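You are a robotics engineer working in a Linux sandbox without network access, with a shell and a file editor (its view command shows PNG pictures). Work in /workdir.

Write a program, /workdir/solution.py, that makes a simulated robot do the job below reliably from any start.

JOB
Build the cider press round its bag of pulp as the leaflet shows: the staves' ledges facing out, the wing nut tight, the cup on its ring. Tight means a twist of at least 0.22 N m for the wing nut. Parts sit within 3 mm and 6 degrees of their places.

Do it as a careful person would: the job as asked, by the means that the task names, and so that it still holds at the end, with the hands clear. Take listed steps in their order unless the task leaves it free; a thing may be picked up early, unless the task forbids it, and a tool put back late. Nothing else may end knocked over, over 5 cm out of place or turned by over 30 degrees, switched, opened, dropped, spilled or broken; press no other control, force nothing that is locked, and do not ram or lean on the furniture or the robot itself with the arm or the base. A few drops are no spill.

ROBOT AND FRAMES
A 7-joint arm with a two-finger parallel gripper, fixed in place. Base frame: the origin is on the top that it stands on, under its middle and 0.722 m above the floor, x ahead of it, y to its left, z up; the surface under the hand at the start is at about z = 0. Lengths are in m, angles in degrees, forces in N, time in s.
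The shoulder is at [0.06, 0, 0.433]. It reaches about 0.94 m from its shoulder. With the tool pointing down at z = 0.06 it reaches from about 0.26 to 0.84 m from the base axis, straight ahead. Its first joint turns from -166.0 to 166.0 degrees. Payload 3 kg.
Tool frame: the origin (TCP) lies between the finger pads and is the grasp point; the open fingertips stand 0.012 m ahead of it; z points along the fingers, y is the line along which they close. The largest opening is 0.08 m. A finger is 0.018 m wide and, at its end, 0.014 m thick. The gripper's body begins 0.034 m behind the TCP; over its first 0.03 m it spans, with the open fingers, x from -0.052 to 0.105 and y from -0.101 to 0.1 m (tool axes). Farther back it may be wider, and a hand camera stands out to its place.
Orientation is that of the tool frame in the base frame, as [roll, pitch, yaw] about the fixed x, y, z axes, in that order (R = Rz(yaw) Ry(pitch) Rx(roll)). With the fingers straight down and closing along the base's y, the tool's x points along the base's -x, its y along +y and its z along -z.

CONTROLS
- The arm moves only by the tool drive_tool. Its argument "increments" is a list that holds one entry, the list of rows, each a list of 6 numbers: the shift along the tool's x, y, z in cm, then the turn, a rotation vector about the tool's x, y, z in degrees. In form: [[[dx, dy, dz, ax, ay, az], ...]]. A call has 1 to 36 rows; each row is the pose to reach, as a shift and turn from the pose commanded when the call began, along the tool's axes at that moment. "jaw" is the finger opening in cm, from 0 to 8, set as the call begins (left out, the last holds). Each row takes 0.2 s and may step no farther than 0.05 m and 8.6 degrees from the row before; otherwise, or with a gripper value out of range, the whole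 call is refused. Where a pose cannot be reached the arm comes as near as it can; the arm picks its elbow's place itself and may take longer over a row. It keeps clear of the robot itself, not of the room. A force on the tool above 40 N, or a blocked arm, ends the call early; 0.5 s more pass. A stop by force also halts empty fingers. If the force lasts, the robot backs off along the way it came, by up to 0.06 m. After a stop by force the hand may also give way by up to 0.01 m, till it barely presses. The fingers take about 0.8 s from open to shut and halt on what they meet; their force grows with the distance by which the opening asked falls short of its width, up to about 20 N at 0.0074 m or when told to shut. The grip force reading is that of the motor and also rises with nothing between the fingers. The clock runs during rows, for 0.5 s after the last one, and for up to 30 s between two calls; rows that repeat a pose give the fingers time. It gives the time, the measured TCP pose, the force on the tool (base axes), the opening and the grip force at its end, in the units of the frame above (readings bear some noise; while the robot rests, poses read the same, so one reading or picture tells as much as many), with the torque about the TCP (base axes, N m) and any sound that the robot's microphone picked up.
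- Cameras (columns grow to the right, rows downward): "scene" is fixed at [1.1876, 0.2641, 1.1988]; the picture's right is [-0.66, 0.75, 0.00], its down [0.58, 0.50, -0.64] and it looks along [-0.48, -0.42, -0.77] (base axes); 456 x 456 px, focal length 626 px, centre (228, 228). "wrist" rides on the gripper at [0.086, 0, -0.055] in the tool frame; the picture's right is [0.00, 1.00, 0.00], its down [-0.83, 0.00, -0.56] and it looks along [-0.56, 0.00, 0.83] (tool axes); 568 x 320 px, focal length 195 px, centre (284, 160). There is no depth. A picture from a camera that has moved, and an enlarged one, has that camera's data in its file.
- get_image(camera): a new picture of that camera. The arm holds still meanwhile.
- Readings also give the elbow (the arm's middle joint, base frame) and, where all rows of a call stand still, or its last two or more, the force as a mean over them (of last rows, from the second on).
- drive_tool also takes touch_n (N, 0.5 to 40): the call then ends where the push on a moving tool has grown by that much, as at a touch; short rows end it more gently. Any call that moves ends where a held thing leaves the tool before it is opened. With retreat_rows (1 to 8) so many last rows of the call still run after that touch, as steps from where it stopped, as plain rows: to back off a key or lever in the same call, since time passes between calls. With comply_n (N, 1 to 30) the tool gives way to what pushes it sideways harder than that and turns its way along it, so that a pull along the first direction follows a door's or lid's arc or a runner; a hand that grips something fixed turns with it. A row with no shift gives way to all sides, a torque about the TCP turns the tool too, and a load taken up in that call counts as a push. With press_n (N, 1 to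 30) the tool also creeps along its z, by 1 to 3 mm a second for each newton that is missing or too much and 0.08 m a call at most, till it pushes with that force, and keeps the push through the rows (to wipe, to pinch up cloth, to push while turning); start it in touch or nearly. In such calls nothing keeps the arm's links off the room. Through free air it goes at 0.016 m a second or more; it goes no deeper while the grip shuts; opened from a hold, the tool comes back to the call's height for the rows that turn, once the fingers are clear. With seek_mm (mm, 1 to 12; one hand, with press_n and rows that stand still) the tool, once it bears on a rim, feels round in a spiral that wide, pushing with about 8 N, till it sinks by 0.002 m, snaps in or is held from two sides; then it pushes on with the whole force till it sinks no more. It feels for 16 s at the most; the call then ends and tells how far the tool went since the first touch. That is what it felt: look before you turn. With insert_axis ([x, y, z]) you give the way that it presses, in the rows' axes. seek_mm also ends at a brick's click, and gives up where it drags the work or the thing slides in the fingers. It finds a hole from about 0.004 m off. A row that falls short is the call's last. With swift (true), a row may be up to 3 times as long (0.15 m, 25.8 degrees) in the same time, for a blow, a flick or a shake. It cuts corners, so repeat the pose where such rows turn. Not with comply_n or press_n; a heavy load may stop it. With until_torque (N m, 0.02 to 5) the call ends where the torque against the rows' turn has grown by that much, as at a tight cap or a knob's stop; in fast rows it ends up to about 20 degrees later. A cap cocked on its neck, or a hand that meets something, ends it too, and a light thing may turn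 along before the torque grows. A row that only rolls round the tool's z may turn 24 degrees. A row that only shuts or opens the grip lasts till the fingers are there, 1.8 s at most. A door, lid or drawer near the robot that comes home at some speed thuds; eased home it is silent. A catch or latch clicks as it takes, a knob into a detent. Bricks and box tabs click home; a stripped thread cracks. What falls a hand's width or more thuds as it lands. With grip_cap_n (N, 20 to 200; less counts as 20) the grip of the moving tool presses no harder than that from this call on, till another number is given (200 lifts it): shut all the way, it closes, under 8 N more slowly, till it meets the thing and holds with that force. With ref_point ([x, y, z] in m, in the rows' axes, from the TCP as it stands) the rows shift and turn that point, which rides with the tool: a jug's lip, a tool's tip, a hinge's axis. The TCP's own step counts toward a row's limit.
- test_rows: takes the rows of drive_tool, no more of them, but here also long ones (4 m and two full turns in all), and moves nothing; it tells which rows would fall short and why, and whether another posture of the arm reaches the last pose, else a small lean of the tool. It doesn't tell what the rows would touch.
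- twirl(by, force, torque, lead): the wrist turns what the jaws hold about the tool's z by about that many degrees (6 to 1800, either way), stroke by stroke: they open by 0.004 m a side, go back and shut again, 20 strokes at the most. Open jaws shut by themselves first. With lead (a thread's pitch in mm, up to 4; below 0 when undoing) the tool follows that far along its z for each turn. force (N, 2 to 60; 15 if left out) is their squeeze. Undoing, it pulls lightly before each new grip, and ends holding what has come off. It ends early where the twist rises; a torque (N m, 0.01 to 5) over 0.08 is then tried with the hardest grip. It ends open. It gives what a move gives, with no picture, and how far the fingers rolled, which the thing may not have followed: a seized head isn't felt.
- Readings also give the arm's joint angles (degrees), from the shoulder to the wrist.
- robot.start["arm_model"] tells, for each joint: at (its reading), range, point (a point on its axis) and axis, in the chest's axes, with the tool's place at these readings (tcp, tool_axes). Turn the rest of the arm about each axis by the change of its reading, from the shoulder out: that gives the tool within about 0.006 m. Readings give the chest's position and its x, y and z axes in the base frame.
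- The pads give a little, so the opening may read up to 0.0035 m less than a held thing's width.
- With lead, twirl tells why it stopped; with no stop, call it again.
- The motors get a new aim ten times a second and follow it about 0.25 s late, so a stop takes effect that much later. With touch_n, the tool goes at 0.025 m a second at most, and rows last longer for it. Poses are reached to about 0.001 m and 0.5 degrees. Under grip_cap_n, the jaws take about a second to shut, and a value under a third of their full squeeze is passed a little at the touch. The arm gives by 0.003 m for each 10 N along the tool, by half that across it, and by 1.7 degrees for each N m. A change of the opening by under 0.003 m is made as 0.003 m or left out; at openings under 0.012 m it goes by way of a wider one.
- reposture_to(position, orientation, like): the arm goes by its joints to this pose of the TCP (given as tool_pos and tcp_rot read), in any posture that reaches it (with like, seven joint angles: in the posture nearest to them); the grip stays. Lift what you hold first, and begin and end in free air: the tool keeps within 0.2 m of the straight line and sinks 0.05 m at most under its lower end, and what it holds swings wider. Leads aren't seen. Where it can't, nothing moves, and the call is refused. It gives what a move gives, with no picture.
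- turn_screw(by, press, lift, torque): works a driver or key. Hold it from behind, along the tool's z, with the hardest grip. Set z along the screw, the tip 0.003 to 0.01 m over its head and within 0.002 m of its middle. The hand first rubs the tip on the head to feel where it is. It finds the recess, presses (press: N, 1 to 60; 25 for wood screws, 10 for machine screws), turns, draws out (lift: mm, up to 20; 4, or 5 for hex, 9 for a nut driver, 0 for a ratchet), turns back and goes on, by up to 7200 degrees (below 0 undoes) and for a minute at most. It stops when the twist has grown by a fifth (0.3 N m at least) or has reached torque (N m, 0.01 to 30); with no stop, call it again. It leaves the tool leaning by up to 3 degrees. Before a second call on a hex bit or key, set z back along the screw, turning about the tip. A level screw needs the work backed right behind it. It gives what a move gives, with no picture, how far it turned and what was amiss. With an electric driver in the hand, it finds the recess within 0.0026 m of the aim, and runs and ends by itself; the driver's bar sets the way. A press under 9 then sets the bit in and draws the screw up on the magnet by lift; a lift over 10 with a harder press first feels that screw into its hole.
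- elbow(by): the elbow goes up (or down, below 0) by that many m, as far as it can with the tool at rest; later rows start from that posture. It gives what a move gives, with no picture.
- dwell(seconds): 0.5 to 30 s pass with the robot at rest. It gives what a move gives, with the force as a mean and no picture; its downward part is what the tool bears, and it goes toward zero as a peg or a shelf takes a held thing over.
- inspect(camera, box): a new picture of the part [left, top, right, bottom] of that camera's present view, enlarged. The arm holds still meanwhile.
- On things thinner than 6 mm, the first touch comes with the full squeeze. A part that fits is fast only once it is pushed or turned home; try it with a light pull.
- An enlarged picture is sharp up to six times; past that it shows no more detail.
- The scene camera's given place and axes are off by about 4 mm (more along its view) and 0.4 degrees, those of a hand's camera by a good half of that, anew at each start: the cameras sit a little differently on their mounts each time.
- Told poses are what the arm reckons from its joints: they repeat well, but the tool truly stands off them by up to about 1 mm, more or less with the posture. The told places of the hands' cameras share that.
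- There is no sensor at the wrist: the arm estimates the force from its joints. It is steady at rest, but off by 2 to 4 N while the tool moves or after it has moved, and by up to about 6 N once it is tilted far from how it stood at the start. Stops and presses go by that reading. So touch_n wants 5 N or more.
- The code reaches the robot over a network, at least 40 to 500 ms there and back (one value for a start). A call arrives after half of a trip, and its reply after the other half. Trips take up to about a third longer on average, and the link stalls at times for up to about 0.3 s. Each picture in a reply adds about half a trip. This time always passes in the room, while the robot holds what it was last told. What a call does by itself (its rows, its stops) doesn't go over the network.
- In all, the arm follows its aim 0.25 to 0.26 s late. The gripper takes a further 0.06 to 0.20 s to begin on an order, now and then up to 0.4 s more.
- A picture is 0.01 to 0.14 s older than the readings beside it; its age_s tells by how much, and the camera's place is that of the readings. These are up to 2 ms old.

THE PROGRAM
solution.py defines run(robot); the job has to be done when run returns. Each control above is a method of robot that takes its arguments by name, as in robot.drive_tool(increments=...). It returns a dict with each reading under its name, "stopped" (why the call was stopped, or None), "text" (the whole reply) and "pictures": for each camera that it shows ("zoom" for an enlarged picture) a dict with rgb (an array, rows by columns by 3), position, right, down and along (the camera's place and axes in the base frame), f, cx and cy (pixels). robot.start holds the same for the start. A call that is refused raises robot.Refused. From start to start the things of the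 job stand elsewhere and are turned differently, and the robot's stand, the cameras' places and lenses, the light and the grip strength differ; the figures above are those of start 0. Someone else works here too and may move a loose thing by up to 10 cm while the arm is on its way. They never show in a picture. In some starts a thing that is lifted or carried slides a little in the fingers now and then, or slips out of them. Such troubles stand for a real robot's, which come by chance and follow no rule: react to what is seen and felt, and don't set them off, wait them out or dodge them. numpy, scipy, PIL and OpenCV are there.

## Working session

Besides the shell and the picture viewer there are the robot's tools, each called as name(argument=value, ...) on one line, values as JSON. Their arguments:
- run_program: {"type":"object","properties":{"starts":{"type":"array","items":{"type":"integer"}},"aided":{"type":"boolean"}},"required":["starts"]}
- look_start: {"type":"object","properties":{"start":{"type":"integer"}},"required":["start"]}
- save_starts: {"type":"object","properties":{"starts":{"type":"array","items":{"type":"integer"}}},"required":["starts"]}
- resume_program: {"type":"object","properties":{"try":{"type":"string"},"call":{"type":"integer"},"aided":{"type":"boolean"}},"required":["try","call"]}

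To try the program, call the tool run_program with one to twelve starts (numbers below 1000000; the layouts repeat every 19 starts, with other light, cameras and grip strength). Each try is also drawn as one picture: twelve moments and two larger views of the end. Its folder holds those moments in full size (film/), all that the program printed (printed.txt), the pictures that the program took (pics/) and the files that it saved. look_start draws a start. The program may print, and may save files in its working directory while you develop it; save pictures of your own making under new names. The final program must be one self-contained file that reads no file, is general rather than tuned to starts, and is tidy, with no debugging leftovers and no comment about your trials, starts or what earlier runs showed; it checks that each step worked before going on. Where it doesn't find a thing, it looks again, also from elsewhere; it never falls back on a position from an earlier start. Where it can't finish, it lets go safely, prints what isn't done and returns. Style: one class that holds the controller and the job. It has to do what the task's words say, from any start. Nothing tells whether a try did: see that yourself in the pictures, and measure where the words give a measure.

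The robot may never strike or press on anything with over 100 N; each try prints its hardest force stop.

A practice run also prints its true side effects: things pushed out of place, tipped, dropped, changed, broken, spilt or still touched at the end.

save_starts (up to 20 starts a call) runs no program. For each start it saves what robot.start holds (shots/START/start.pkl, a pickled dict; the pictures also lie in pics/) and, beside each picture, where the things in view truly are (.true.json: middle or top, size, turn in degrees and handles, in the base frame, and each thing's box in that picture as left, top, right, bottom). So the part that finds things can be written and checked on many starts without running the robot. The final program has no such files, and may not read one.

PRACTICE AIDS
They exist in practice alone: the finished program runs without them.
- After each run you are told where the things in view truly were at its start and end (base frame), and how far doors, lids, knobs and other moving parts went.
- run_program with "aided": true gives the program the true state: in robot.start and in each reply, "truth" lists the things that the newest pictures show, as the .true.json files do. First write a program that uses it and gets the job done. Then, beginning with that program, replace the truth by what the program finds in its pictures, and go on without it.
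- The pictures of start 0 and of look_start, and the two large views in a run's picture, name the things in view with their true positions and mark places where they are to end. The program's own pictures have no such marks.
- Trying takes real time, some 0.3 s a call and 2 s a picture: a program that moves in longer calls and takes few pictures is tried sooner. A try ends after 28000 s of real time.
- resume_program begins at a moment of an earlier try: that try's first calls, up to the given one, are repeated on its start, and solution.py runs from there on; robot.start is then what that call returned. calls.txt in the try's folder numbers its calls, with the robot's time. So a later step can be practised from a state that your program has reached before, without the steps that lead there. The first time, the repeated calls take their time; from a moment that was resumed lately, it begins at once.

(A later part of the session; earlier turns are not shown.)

```bash
cd /workdir && ls dev tools && wc -l dev/p*.py
```

```text
dev:
__pycache__
base.py
build.py
cal_test.py
dbg.py
devlib.py
p1_geom.py
p2_arm.py
p3_vision.py
p4_shapes.py
p4b_grips.py
p5_find.py
p6_control.py
p7_plan.py
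p8_job.py
resume.py
show_found.py
t_find.py
t_last4.py
t_map.py
t_mat.py
t_plan.py
t_seats.py
t_views.py
t_why.py
t_why2.py
x_socket.py

tools:
mont.py
plan_all.sh
res.sh
  171 dev/p1_geom.py
   69 dev/p2_arm.py
  186 dev/p3_vision.py
  106 dev/p4_shapes.py
  107 dev/p4b_grips.py
  198 dev/p5_find.py
  266 dev/p6_control.py
  184 dev/p7_plan.py
  248 dev/p8_job.py
 1535 total
```

```bash
cd /workdir && cat dev/p1_geom.py dev/p2_arm.py dev/p4_shapes.py dev/p4b_grips.py
```

```text
"""Builds the cider press round its bag of pulp.

The hand camera finds the parts by fitting their known shapes to the edges in its pictures.
Each part is then gripped in a way that the arm reaches and that keeps the hand clear of
everything else, measured again in the fingers, set down by touch and checked in its place.
Lengths are in metres and angles in degrees, except in the shapes, which are drawn in mm.
"""
from functools import lru_cache
from itertools import product
from types import SimpleNamespace as Record

import cv2
import numpy as np
from scipy.linalg import block_diag
from scipy.ndimage import gaussian_filter1d
from scipy.spatial import ConvexHull, cKDTree
from scipy.spatial.transform import Rotation

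MM = 0.001
X, Y, Z = np.eye(3)


# ---------------------------------------------------------------- poses (4 x 4 matrices)

def unit(v):
    v = np.asarray(v, float)
    return v / np.maximum(np.linalg.norm(v, axis=-1, keepdims=True), 1e-12)


def pose(place=(0, 0, 0), axes=None):
    t = np.eye(4)
    t[:3, 3] = place
    if axes is not None:
        t[:3, :3] = axes
    return t


def shift(x=0.0, y=0.0, z=0.0):
    return pose((x, y, z))


def turn(axis, degrees):
    return pose(axes=Rotation.from_rotvec(np.radians(degrees) * np.asarray(axis)).as_matrix())


def inverse(t):
    return np.linalg.inv(t)


def carry(t, points):
    return np.asarray(points) @ t[:3, :3].T + t[:3, 3]


def twisted(t, twist):
    """The pose shifted by twist[:3] and turned about its own origin by twist[3:] (radians)."""
    return pose(t[:3, 3] + twist[:3], Rotation.from_rotvec(twist[3:]).as_matrix() @ t[:3, :3])


def twist_between(a, b):
    return np.r_[b[:3, 3] - a[:3, 3], Rotation.from_matrix(b[:3, :3] @ a[:3, :3].T).as_rotvec()]


def gap(a, b):
    """Distance and angle between two poses."""
    twist = twist_between(a, b)
    return np.linalg.norm(twist[:3]), np.degrees(np.linalg.norm(twist[3:]))


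def angle(u, v):
    return np.degrees(np.arccos(np.clip(np.dot(unit(u), unit(v)), -1, 1)))


def heading(degrees):
    return np.array([np.cos(np.radians(degrees)), np.sin(np.radians(degrees)), 0.0])


def bearing(v):
    return np.degrees(np.arctan2(v[1], v[0]))


# ---------------------------------------------------------------- shapes (unions of convex solids)

def box(x0, x1, y0, y1, z0, z1):
    return np.array(list(product((x0, x1), (y0, y1), (z0, z1))), float)


def lathe(*profile, sides=24, start=0, end=360):
    """Corners of a round solid, or of a sector of it, from (radius, height) pairs."""
    return np.array([r * heading(a) + h * Z for r, h in profile
                     for a in np.linspace(start, end, sides + 1)])


def tube(inner, outer, z0, z1, sides=36, skip=0):
    step = 360 / sides
    return [lathe((inner, z0), (outer, z0), (inner, z1), (outer, z1), sides=1, start=k * step,
                  end=(k + 1) * step) for k in range(skip, sides - skip)]


def depth_in(shape, points):
    """For each point and solid, how far the point lies outside (below 0: inside) that solid."""
    return np.maximum.reduceat(points @ shape.planes[:, :3].T + shape.planes[:, 3], shape.first, axis=1)


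def make_shape(solids, unseen=(), circles=(), piece=6, grain=4):
    """Planes, short edge pieces and skin points of solids.

    The unseen solids give no edges; circles (x, z, radius, facing up 1 or down -1) add some.
    """
    planes, first, edges, rims, faces, corners, core = [], [], [], [], [], [], []
    for index, solid in enumerate([*solids, *unseen]):
        solid = np.asarray(solid) * MM
        hull = ConvexHull(solid)
        first.append(len(planes))
        planes.extend(np.unique(hull.equations.round(7), axis=0))
        corners.extend(solid[hull.vertices])
        core.extend(np.concatenate(np.linspace(solid.mean(0) + 0 * solid, solid, 5)[:4]))
        for i, (face, beside) in enumerate(zip(hull.simplices, hull.neighbors)):
            for k, j in enumerate(beside):
                n1, n2 = hull.equations[[i, j], :3]
                a, b = solid[np.delete(face, k)]
                if j > i and n1 @ n2 < 0.9:
                    rims.extend(np.linspace(a, b, int(2 * np.linalg.norm(b - a) / (grain * MM)) + 2))
                if j > i and n1 @ n2 < 0.9999 and index < len(solids):
                    count = max(1, round(np.linalg.norm(b - a) / (piece * MM)))
                    edges += [(a + (b - a) * (s + 0.5) / count, (b - a) / (2 * count), n1, n2)
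                              for s in range(count)]
            a, b, c = solid[face]
            count = int(np.linalg.norm([a - b, b - c, c - a], axis=1).max() / (grain * MM)) + 1
            u, v = np.triu_indices(count + 1)
            faces.extend(a + np.outer(u, b - a) / count + np.outer(count - v, c - a) / count)
    shape = Record(planes=np.array(planes), first=np.array(first), corners=np.array(corners),
                   core=thinned(np.array(core), 4 * MM))
    edges = np.array(edges).reshape(-1, 4, 3)
    for out, other in ((2, 3), (3, 2)):
        out, other = edges[:, out], edges[:, other]
        inward = unit(out * np.sum(out * other, 1, keepdims=True) - other)
        edges = edges[depth_in(shape, edges[:, 0] + (0.3 * inward + 0.1 * out) * MM).min(1) > 0]
    for x, z, radius, facing in circles:
        count = max(12, round(2 * np.pi * radius / piece))
        edges = np.r_[edges, [(np.array([x, 0, z]) * MM + radius * MM * heading(a),
                               heading(a + 90) * np.pi * radius * MM / count, facing * Z, facing * Z)
                              for a in np.arange(count) * 360 / count]]
    shape.mid, shape.half, shape.n1, shape.n2 = edges.transpose(1, 0, 2)
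    shape.sharp = (np.sum(shape.n1 * shape.n2, 1) < 0.87) | (shape.n1 == shape.n2).all(1)
    shape.skin = np.r_[thinned(np.array(rims), grain * MM / 2), thinned(np.array(faces), grain * MM)]
    shape.low, shape.high = shape.corners.min(0), shape.corners.max(0)
    shape.centre = (shape.low + shape.high) / 2
    shape.radius = np.linalg.norm(shape.corners - shape.centre, axis=1).max()
    return shape


def thinned(points, cell):
    return points[np.unique(np.round(points / cell), axis=0, return_index=True)[1]]


def hidden(shape, at, eye, points):
    """Which of the points the shape, standing at that pose, hides from the eye."""
    back = inverse(at)
    eye, points = carry(back, eye), carry(back, points)
    ray = points - eye
    share = np.clip(ray @ (shape.centre - eye) / np.sum(ray * ray, 1), 0, 1)
    near = np.linalg.norm(eye + ray * share[:, None] - shape.centre, axis=1) < shape.radius
    result = np.zeros(len(points), bool)
    if near.any():
        start = shape.planes[:, :3] @ eye + shape.planes[:, 3] + 0.15 * MM
        rate = ray[near] @ shape.planes[:, :3].T + 1e-12
        cross = -start / rate
        enter = np.maximum.reduceat(np.where(rate < 0, cross, 0), shape.first, axis=1)
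        leave = np.minimum.reduceat(np.where(rate > 0, cross, 1), shape.first, axis=1)
        result[near] = (np.maximum(enter, 0) < np.minimum(leave, 1)).any(1)
    return result


# ---------------------------------------------------------------- the arm's kinematics

SHOULDER = np.array([0.06, 0.0, 0.433])
UPPER_ARM, FOREARM, ELBOW_OFFSET = 0.316, 0.384, 0.0825
LINKS = [pose(SHOULDER), turn(X, -90), turn(X, 90) @ shift(z=UPPER_ARM),
         turn(X, 90) @ shift(ELBOW_OFFSET), turn(X, -90) @ shift(-ELBOW_OFFSET, 0, FOREARM),
         turn(X, 90), turn(X, 90) @ shift(0.088)]
FLANGE = shift(z=0.207)
READING_SIGN = np.array([1, 1, 1, -1, 1, -1, 1])
READING_ZERO = np.array([0, 0, 0, 0, 0, 180, 180])

# Balls that cover the arm: link, centre in the link's frame (mm), radius (mm).
ARM_BALLS = [(2, 0, 0, -190, 60), (2, 0, 0, -110, 60), (2, 82, 60, 0, 62), (3, 0, 0, 60, 62),
             (3, -82, 80, 0, 62), (4, 0, 0, -220, 60), (4, 0, 50, -160, 55), (4, 0, 80, -100, 42),
             (4, 0, 85, -50, 45), (4, 0, 85, 0, 52), (5, 0, 0, 0, 60), (5, 45, 10, 0, 55),
             (6, 0, 0, -35, 56), (6, 0, 0, 20, 52), (6, 0, 0, 70, 50)]
BALL_LINK = np.array([ball[0] for ball in ARM_BALLS])
BALL_PLACE = np.array([[*ball[1:4], 1000] for ball in ARM_BALLS]) * MM
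BALL_SIZE = np.array([ball[4] for ball in ARM_BALLS]) * MM


def spin(radians):
    t = np.zeros(np.shape(radians) + (4, 4))
    t[..., 0, 0] = t[..., 1, 1] = np.cos(radians)
    t[..., 1, 0] = np.sin(radians)
    t[..., 0, 1] = -t[..., 1, 0]
    t[..., 2, 2] = t[..., 3, 3] = 1
    return t


def link_poses(joints):
    """Poses of the seven links and of the tool for joint readings (..., 7)."""
    q = np.radians(np.asarray(joints) * READING_SIGN + READING_ZERO)
    t, frames = np.eye(4), []
    for k, link in enumerate(LINKS):
        t = t @ link @ spin(q[..., k])
        frames.append(t)
    return np.stack([*frames, t @ FLANGE], -3)


def arm_balls(frames):
    return np.einsum("...kij,kj->...ki", frames[..., BALL_LINK, :3, :], BALL_PLACE)


def solve_arm(tool, rolls):
    """Joint readings (roll, 4 branches, 7) that put the tool there; NaN where none do."""
    q7 = np.radians(rolls + READING_ZERO[6])
    wrist = tool @ inverse(FLANGE) @ spin(-q7) @ inverse(LINKS[6])
    u = np.einsum("nji,nj->ni", wrist[:, :3, :3], SHOULDER - wrist[:, :3, 3])
    upper, fore = complex(-ELBOW_OFFSET, -UPPER_ARM), complex(-ELBOW_OFFSET, FOREARM)
    with np.errstate(invalid="ignore"):
        bend = np.arccos((abs(upper) ** 2 + abs(fore) ** 2 - np.sum(u * u, 1)) / (2 * abs(upper) * abs(fore)))
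        q4 = np.angle(upper) - np.angle(fore) + bend
        v = upper * np.exp(-1j * q4) - fore
        lean = np.arcsin(u[:, 2] / v.real)
    answers = []
    for q5 in (lean, np.pi - lean):
        q6 = np.arctan2(v.imag, v.real * np.cos(q5)) - np.arctan2(u[:, 1], u[:, 0])
        below = LINKS[3] @ spin(q4) @ LINKS[4] @ spin(q5) @ LINKS[5] @ spin(q6)
        r = wrist[:, :3, :3] @ below[:, :3, :3].transpose(0, 2, 1)
        for side in (1, -1):
            answers.append(np.c_[np.arctan2(side * r[:, 1, 2], side * r[:, 0, 2]),
                                 side * np.arccos(np.clip(r[:, 2, 2], -1, 1)),
                                 np.arctan2(side * r[:, 2, 1], -side * r[:, 2, 0]), q4, q5, q6, q7])
    joints = (np.degrees(np.stack(answers, 1)) - READING_ZERO) * READING_SIGN
    joints[..., :6] = (joints[..., :6] + 180) % 360 - 180
    return joints


# ---------------------------------------------------------------- the things, drawn in mm

def around(solids, count):
    return [carry(turn(Z, 360 * k / count), solid) for k in range(count) for solid in solids]


def stand_shape():
    socket = [box(68, 71, -20, 20, 65, 83), box(50.7, 53.4, -16.7, 16.7, 65, 83),
              box(53.4, 68, 16.7, 20, 65, 83), box(53.4, 68, -20, -16.7, 65, 83)]
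    spout = [box(80, 106, -12.1, 12.1, 61.5, 65), box(84, 106, 9.2, 12.1, 65, 73), box(84, 106, -12.1, -9.2, 65, 73)]
    return make_shape([box(-95, 150, -88, 88, 0, 15.8), lathe((86.2, 58), (86.2, 65), sides=48),
                       *tube(82.1, 86.2, 65, 76.2, 48, skip=1), *spout, *around(socket, 8)],
                      [lathe((62, 15), (62, 58)), lathe((46, 65), (50, 80), (50, 139), (45, 147)),
                       lathe((6, 147), (6, 219), (4, 222), sides=12)])


def mat_shape():
    """The green mat with the rack and the leaflet that stand on it."""
    ribs = [box(162 + 66 * k, 203 + 66 * k, y - 3.3, y + 3.3, 9, 25) for k in range(4) for y in (136, 157.4, 204, 225.4)]
    leaflet = [(x, y, z) for x in (-410, 11) for y, z in ((-62, 13), (-218, 285), (-221, 283), (-65, 9))]
    shape = make_shape([box(-469, 469, -259, 259, 0, 9), *ribs, np.array(leaflet)],
                       [np.array([(x, y, z) for x in (-410, 11) for y, z in ((-70, 9), (-259, 9), (-215, 270))])],
                       piece=12, grain=7)
    shape.skin = shape.skin[shape.skin[:, 2] > 0.011]
    return shape


def stave_shape():
    tongue = [(x, y, z) for y in (-15.9, 15.9)
              for x, z in ((-6.5, 83), (1.7, 83), (1.7, 101), (-0.8, 105), (-5.2, 105), (-6.5, 103.5))]
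    return make_shape([box(-6.5, 6.5, -15.9, 15.9, 0, 83), np.array(tongue)], grain=3)


def nut_shape():
    wing = [carry(shift(z=16.5) @ turn(Y, 90), lathe((5.6, 14), (5.6, 48), sides=16)),
            carry(shift(54, 0, 16.5), lathe((4.2, -9), (9, -4), (9, 4), (4.2, 9), sides=16))]
    return make_shape([lathe((15, 0), (15, 26)), *around(wing, 2)],
                      circles=[(0, 26, 6.3, 1), (0, 0, 6.3, -1)], piece=5)


SHAPES = {
    "mat": mat_shape(),
    "stand": stand_shape(),
    "stave": stave_shape(),
    "hoop": make_shape([*tube(65.3, 68.5, 0, 16, 48), *around([box(68.5, 90, -7, 7, 0, 16)], 2)]),
    "half plate": make_shape([lathe((51.2, 0), (51.2, 11), sides=20, start=-82.2, end=82.2),
                              box(19, 33, -35.5, 35.5, 11, 28)]),
    "block": make_shape([box(-43, 43, -10, 10, 0, 20)]),
    "disc": make_shape([lathe((28, 0), (28, 12))], circles=[(0, 12, 6.9, 1), (0, 0, 6.9, -1)]),
    "wing nut": nut_shape(),
    "cup": make_shape([lathe((24.2, 0), (24.5, 33.5)), lathe((26.3, 33.5), (26.3, 36))], circles=[(0, 36, 22.6, 1)]),
    "pedestal": make_shape([], [box(-200, 147, -122, 222, 58, 100), lathe((100, 0), (100, 58)),
                                carry(shift(-165, 180), lathe((45, 100), (35, 1200), sides=12))], grain=8),
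}


MAT_SIZE = np.array([0.938, 0.518])
MAT_HEIGHT = 0.009


def make_thing(name, at):
    return Record(name=name, shape=SHAPES[name], pose=at, seat=None)


def corners_of(thing):
    return carry(thing.pose, thing.shape.corners)


def middle_of(thing):
    return carry(thing.pose, thing.shape.centre)


def fingers(opening):
    inner = opening / 2
    return around([box(-9, 9, inner, inner + 14, -7, 12),
                   np.r_[box(-9, 9, inner + 2, inner + 14, -7, -7), box(-10.5, 10.5, inner + 2, inner + 27, -35, -24)]], 2)


@lru_cache(maxsize=None)
def finger_shape(opening):
    """What the fingers hide from the hand's camera, with some margin."""
    return make_shape([], [(solid[:, None] + box(-1.5, 1.5, -0.5, 0.5, -1.5, 1.5)).reshape(-1, 3)
                           for solid in fingers(opening)], grain=25)


@lru_cache(maxsize=None)
def hand_shape(opening, sweep=0):
    """The hand in the tool frame, its fingers that many mm apart, with the room that it sweeps in backing off."""
    body = np.r_[box(-18, 18, -96, 96, -33, -33), box(-21, 21, -105, 105, -45, -45), box(-32, 32, -105, 105, -112, -100)]
    camera = np.array([(92 + x, y, -63 + z) for y in (-16, 16) for x, z in ((20, -3), (3, 20), (-20, 3), (-3, -20))])
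    bracket = np.r_[box(20, 20, -9, 9, -100, -86), box(85, 85, -9, 9, -74, -58)]
    solids = [*fingers(opening), body, box(-53, -30, -18, 18, -82, -41), camera, bracket, box(-46, 46, -96, 46, -155, -108)]
    return make_shape([], [np.r_[solid, solid - sweep * Z] for solid in solids], grain=200)


# Balls that cover the hand on its way: centre in the tool frame (mm), radius (mm).
HAND_BALLS = np.array([*[(0, y, -2, 24) for y in (-40, -14, 14, 40)],
                       *[(0, y, z, 36) for y in (-80, -40, 0, 40, 80) for z in (-52, -92)],
                       (-38, 0, -62, 30), (92, 0, -63, 25), (55, 0, -80, 22), (0, -55, -130, 52)]) * MM
CAMERA = shift(0.0856, 0, -0.0537) @ turn(Y, -34.2) @ turn(Z, 90)
SIGHT = pose(CAMERA[:3, 3]) @ turn(Y, -19)
ROLLS = np.arange(-204.0, 116.0, 6.0)
EASY_POSTURE = np.array([0, -10, 0, 105, 0, 75, 0])
WRIST_SIZE = np.array([568, 320])


# ---------------------------------------------------------------- grips and places, in mm

PAD_POINTS = np.array([(x, 0, z) for x in np.arange(-7.5, 8) for z in np.arange(-6, 11.5)])
ALL_ROUND, FROM_ABOVE = range(-180, 180, 10), range(-60, 61, 10)
ROUND = ("disc", "cup")


def pinches(frame, width, faces, xs, zs, tilts, final=()):
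    """Grips that close along the frame's y on faces (x0, x1, z0, z1), with the TCP at each x and z.

    The hand leans by the tilt toward the frame's x. Only at the final tilts may it put a part in its seat.
    """
    grips, faces = [], np.array(faces)[:, None]
    frame = pose(frame[:3, 3] * MM, frame[:3, :3])
    for tilt, roll in product(tilts, (0, 180)):
        axes = turn(Y, tilt) @ turn(X, 180) @ turn(Z, roll)
        for x, z in product(xs, zs):
            pad = (carry(axes, PAD_POINTS) + (x, 0, z))[:, [0, 2]]
            contact = pad[((pad >= faces[..., [0, 2]]) & (pad < faces[..., [1, 3]])).all(2).any(0)]
            firmness = np.linalg.norm(contact.std(0)) if len(contact) > 5 else 0
            if firmness > 2 and len(contact) > 7 * min(np.ptp(faces[0, 0, :2]), 7):
                grips.append(Record(pose=frame @ shift(x * MM, 0, z * MM) @ axes, width=width * MM,
                                    contact=carry(frame, MM * np.insert(contact.mean(0), 1, 0)),
                                    final=tilt in final, cost=(7 / firmness) ** 2 / (1 + (width > 45))))
    return grips


def round_pinches(width, height, zs, yaws, final=()):
    return [grip for yaw in yaws for grip in pinches(turn(Z, yaw), width, [(-0.5, 0.5, 0, height)], [0], zs, FROM_ABOVE, final)]


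@lru_cache(maxsize=None)
def grips_for(name):
    """All grips on a part, the firmest and best balanced first."""
    if name == "stave":
        side, back = [(-6.5, 6.5, 0, 83), (-6.5, 1.7, 83, 103)], [(-15.9, 15.9, 0, 83)]
        grips = [*pinches(np.eye(4), 31.8, side, (-2, 1.5, 7), (90, 97), FROM_ABOVE, range(0, 51)),
                 *pinches(np.eye(4), 31.8, side, (8.5, 10, 11.5), (72, 78), range(0, 61, 10), range(0, 51)),
                 *pinches(np.eye(4), 31.8, side, (-9.5, -7, 0, 7, 9.5), (70, 50, 25), ALL_ROUND, range(0, 51)),
                 *pinches(shift(-2.4) @ turn(Z, 90), 8.2, [(-15.9, 15.9, 83, 101)], (-8, 0, 8), (97, 101), ALL_ROUND),
                 *pinches(turn(Z, 90), 13, back, (-10, 0, 10), (70, 50, 25), ALL_ROUND)]
    elif name == "hoop":
        grips = [*[grip for yaw in (0, 180) for grip in
                   pinches(turn(Z, yaw), 14, [(68.5, 90, 0, 16)], (80, 83), (14, 17), FROM_ABOVE, range(-30, 31))],
                 *[grip for yaw in (30, 60, 90, 120, 150) for side in (0, 180) for grip in
                   pinches(turn(Z, yaw + side) @ shift(66.9) @ turn(Z, 90), 3.2, [(-9, 9, 0, 16)], [0], (14, 17), (-20, 0, 20))]]
    elif name == "half plate":
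        rib, across = [(-35.5, 35.5, 11, 28)], shift(26) @ turn(Z, 90)
        grips = [*pinches(across, 14, rib, (-22, -20, 20, 22), (30, 31.5, 33, 34.5), FROM_ABOVE, FROM_ABOVE),
                 *pinches(across, 14, rib, (-28, 0, 28), (25, 28), FROM_ABOVE),
                 *pinches(shift(26), 71, [(-7, 7, 11, 28)], [0], (25, 28), FROM_ABOVE)]
    elif name == "block":
        grips = pinches(np.eye(4), 20, [(-43, 43, 0, 20)], (-34, -26, -20, 0, 20, 26, 34), (15, 18, 21), FROM_ABOVE, FROM_ABOVE)
    elif name == "disc":
        grips = round_pinches(56, 12, (13.5, 15, 16.5), range(0, 180, 20), range(-40, 41))
    elif name == "cup":
        grips = round_pinches(50, 36, (26, 32, 38), range(0, 180, 10), FROM_ABOVE)
    else:
        grips = [*round_pinches(30, 26, (16, 20), [0], [0]), *round_pinches(30, 26, (16, 20), (-25, 25))]
    middle = SHAPES[name].core.mean(0)
    for grip in grips:
        grip.cost += np.linalg.norm(grip.contact - middle) / 0.05
        grip.clear = None
    return sorted(grips, key=lambda grip: grip.cost)


def clears_part(name, grip):
    """Whether the hand can come into that grip without meeting the part itself."""
    if grip.clear is None:
        skin = carry(inverse(grip.pose), SHAPES[name].skin)
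        grip.clear = depth_in(hand_shape(round(grip.width / MM) + 5, 60), skin).min() > 0.8 * MM
    return grip.clear


def seat(name, yaw, place, symmetry, *ways):
    """Where a part belongs in the stand's frame, and the ways there as offsets from that place."""
    def at(offset):
        return turn(Z, yaw) @ pose(np.add(place, offset) * MM)

    return Record(name=name, pose=at(0), ways=[[at(offset) for offset in [*way, 0]] for way in ways],
                  twins=[turn(Z, a) for a in range(0, 360, symmetry)])


LEAFLET = [
    *[seat("stave", yaw, (60.7, 0, 65.5), 360, [(3, 0, 112), (0, 0, 22)], [(22, 0, 45), (0, 0, 22)])
      for yaw in (0, 90, 180, 270, 45, 135, 225, 315)],
    seat("hoop", 0, (0, 0, 148.5), 180, [(0, 0, 90), (0, 0, 28)]),
    *[seat("half plate", yaw, (0.8, 0, 147), 360, [(4, 0, 60), (0.4, 0, 29)]) for yaw in (0, 180)],
    *[seat("block", yaw, (0, 19, 175), 180, [(0, 4, 55), (0, 0, 7)]) for yaw in (0, 180)],
    seat("disc", 0, (0, 0, 195), 20, [(0, 0, 60), (0, 0, 32)]),
    seat("wing nut", 0, (0, 0, 220), 30, [(0, 0, 40), (0, 0, 7)]),
    seat("cup", 0, (117, 0, 15.8), 10, [(45, 0, 70), (32, 0, 4), (0, 0, 4)],
         *[[(20, side * 75, 70), (8, side * 45, 4), (0, 0, 4)] for side in (1, -1)]),
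]


def site(at, ways=None, seat=None, stations=None):
    """A pose at which a part lies or is to lie, with what is known of how the hand can serve it there."""
    return Record(pose=at, ways=ways, seat=seat, stations={} if stations is None else stations)


def squared(at):
    """The attitude, turned by the least that brings one of its axes upright."""
    up = at[:3, np.abs(at[2, :3]).argmax()]
    return pose(axes=Rotation.align_vectors([Z * np.sign(up[2])], [up])[0].as_matrix() @ at[:3, :3])
```

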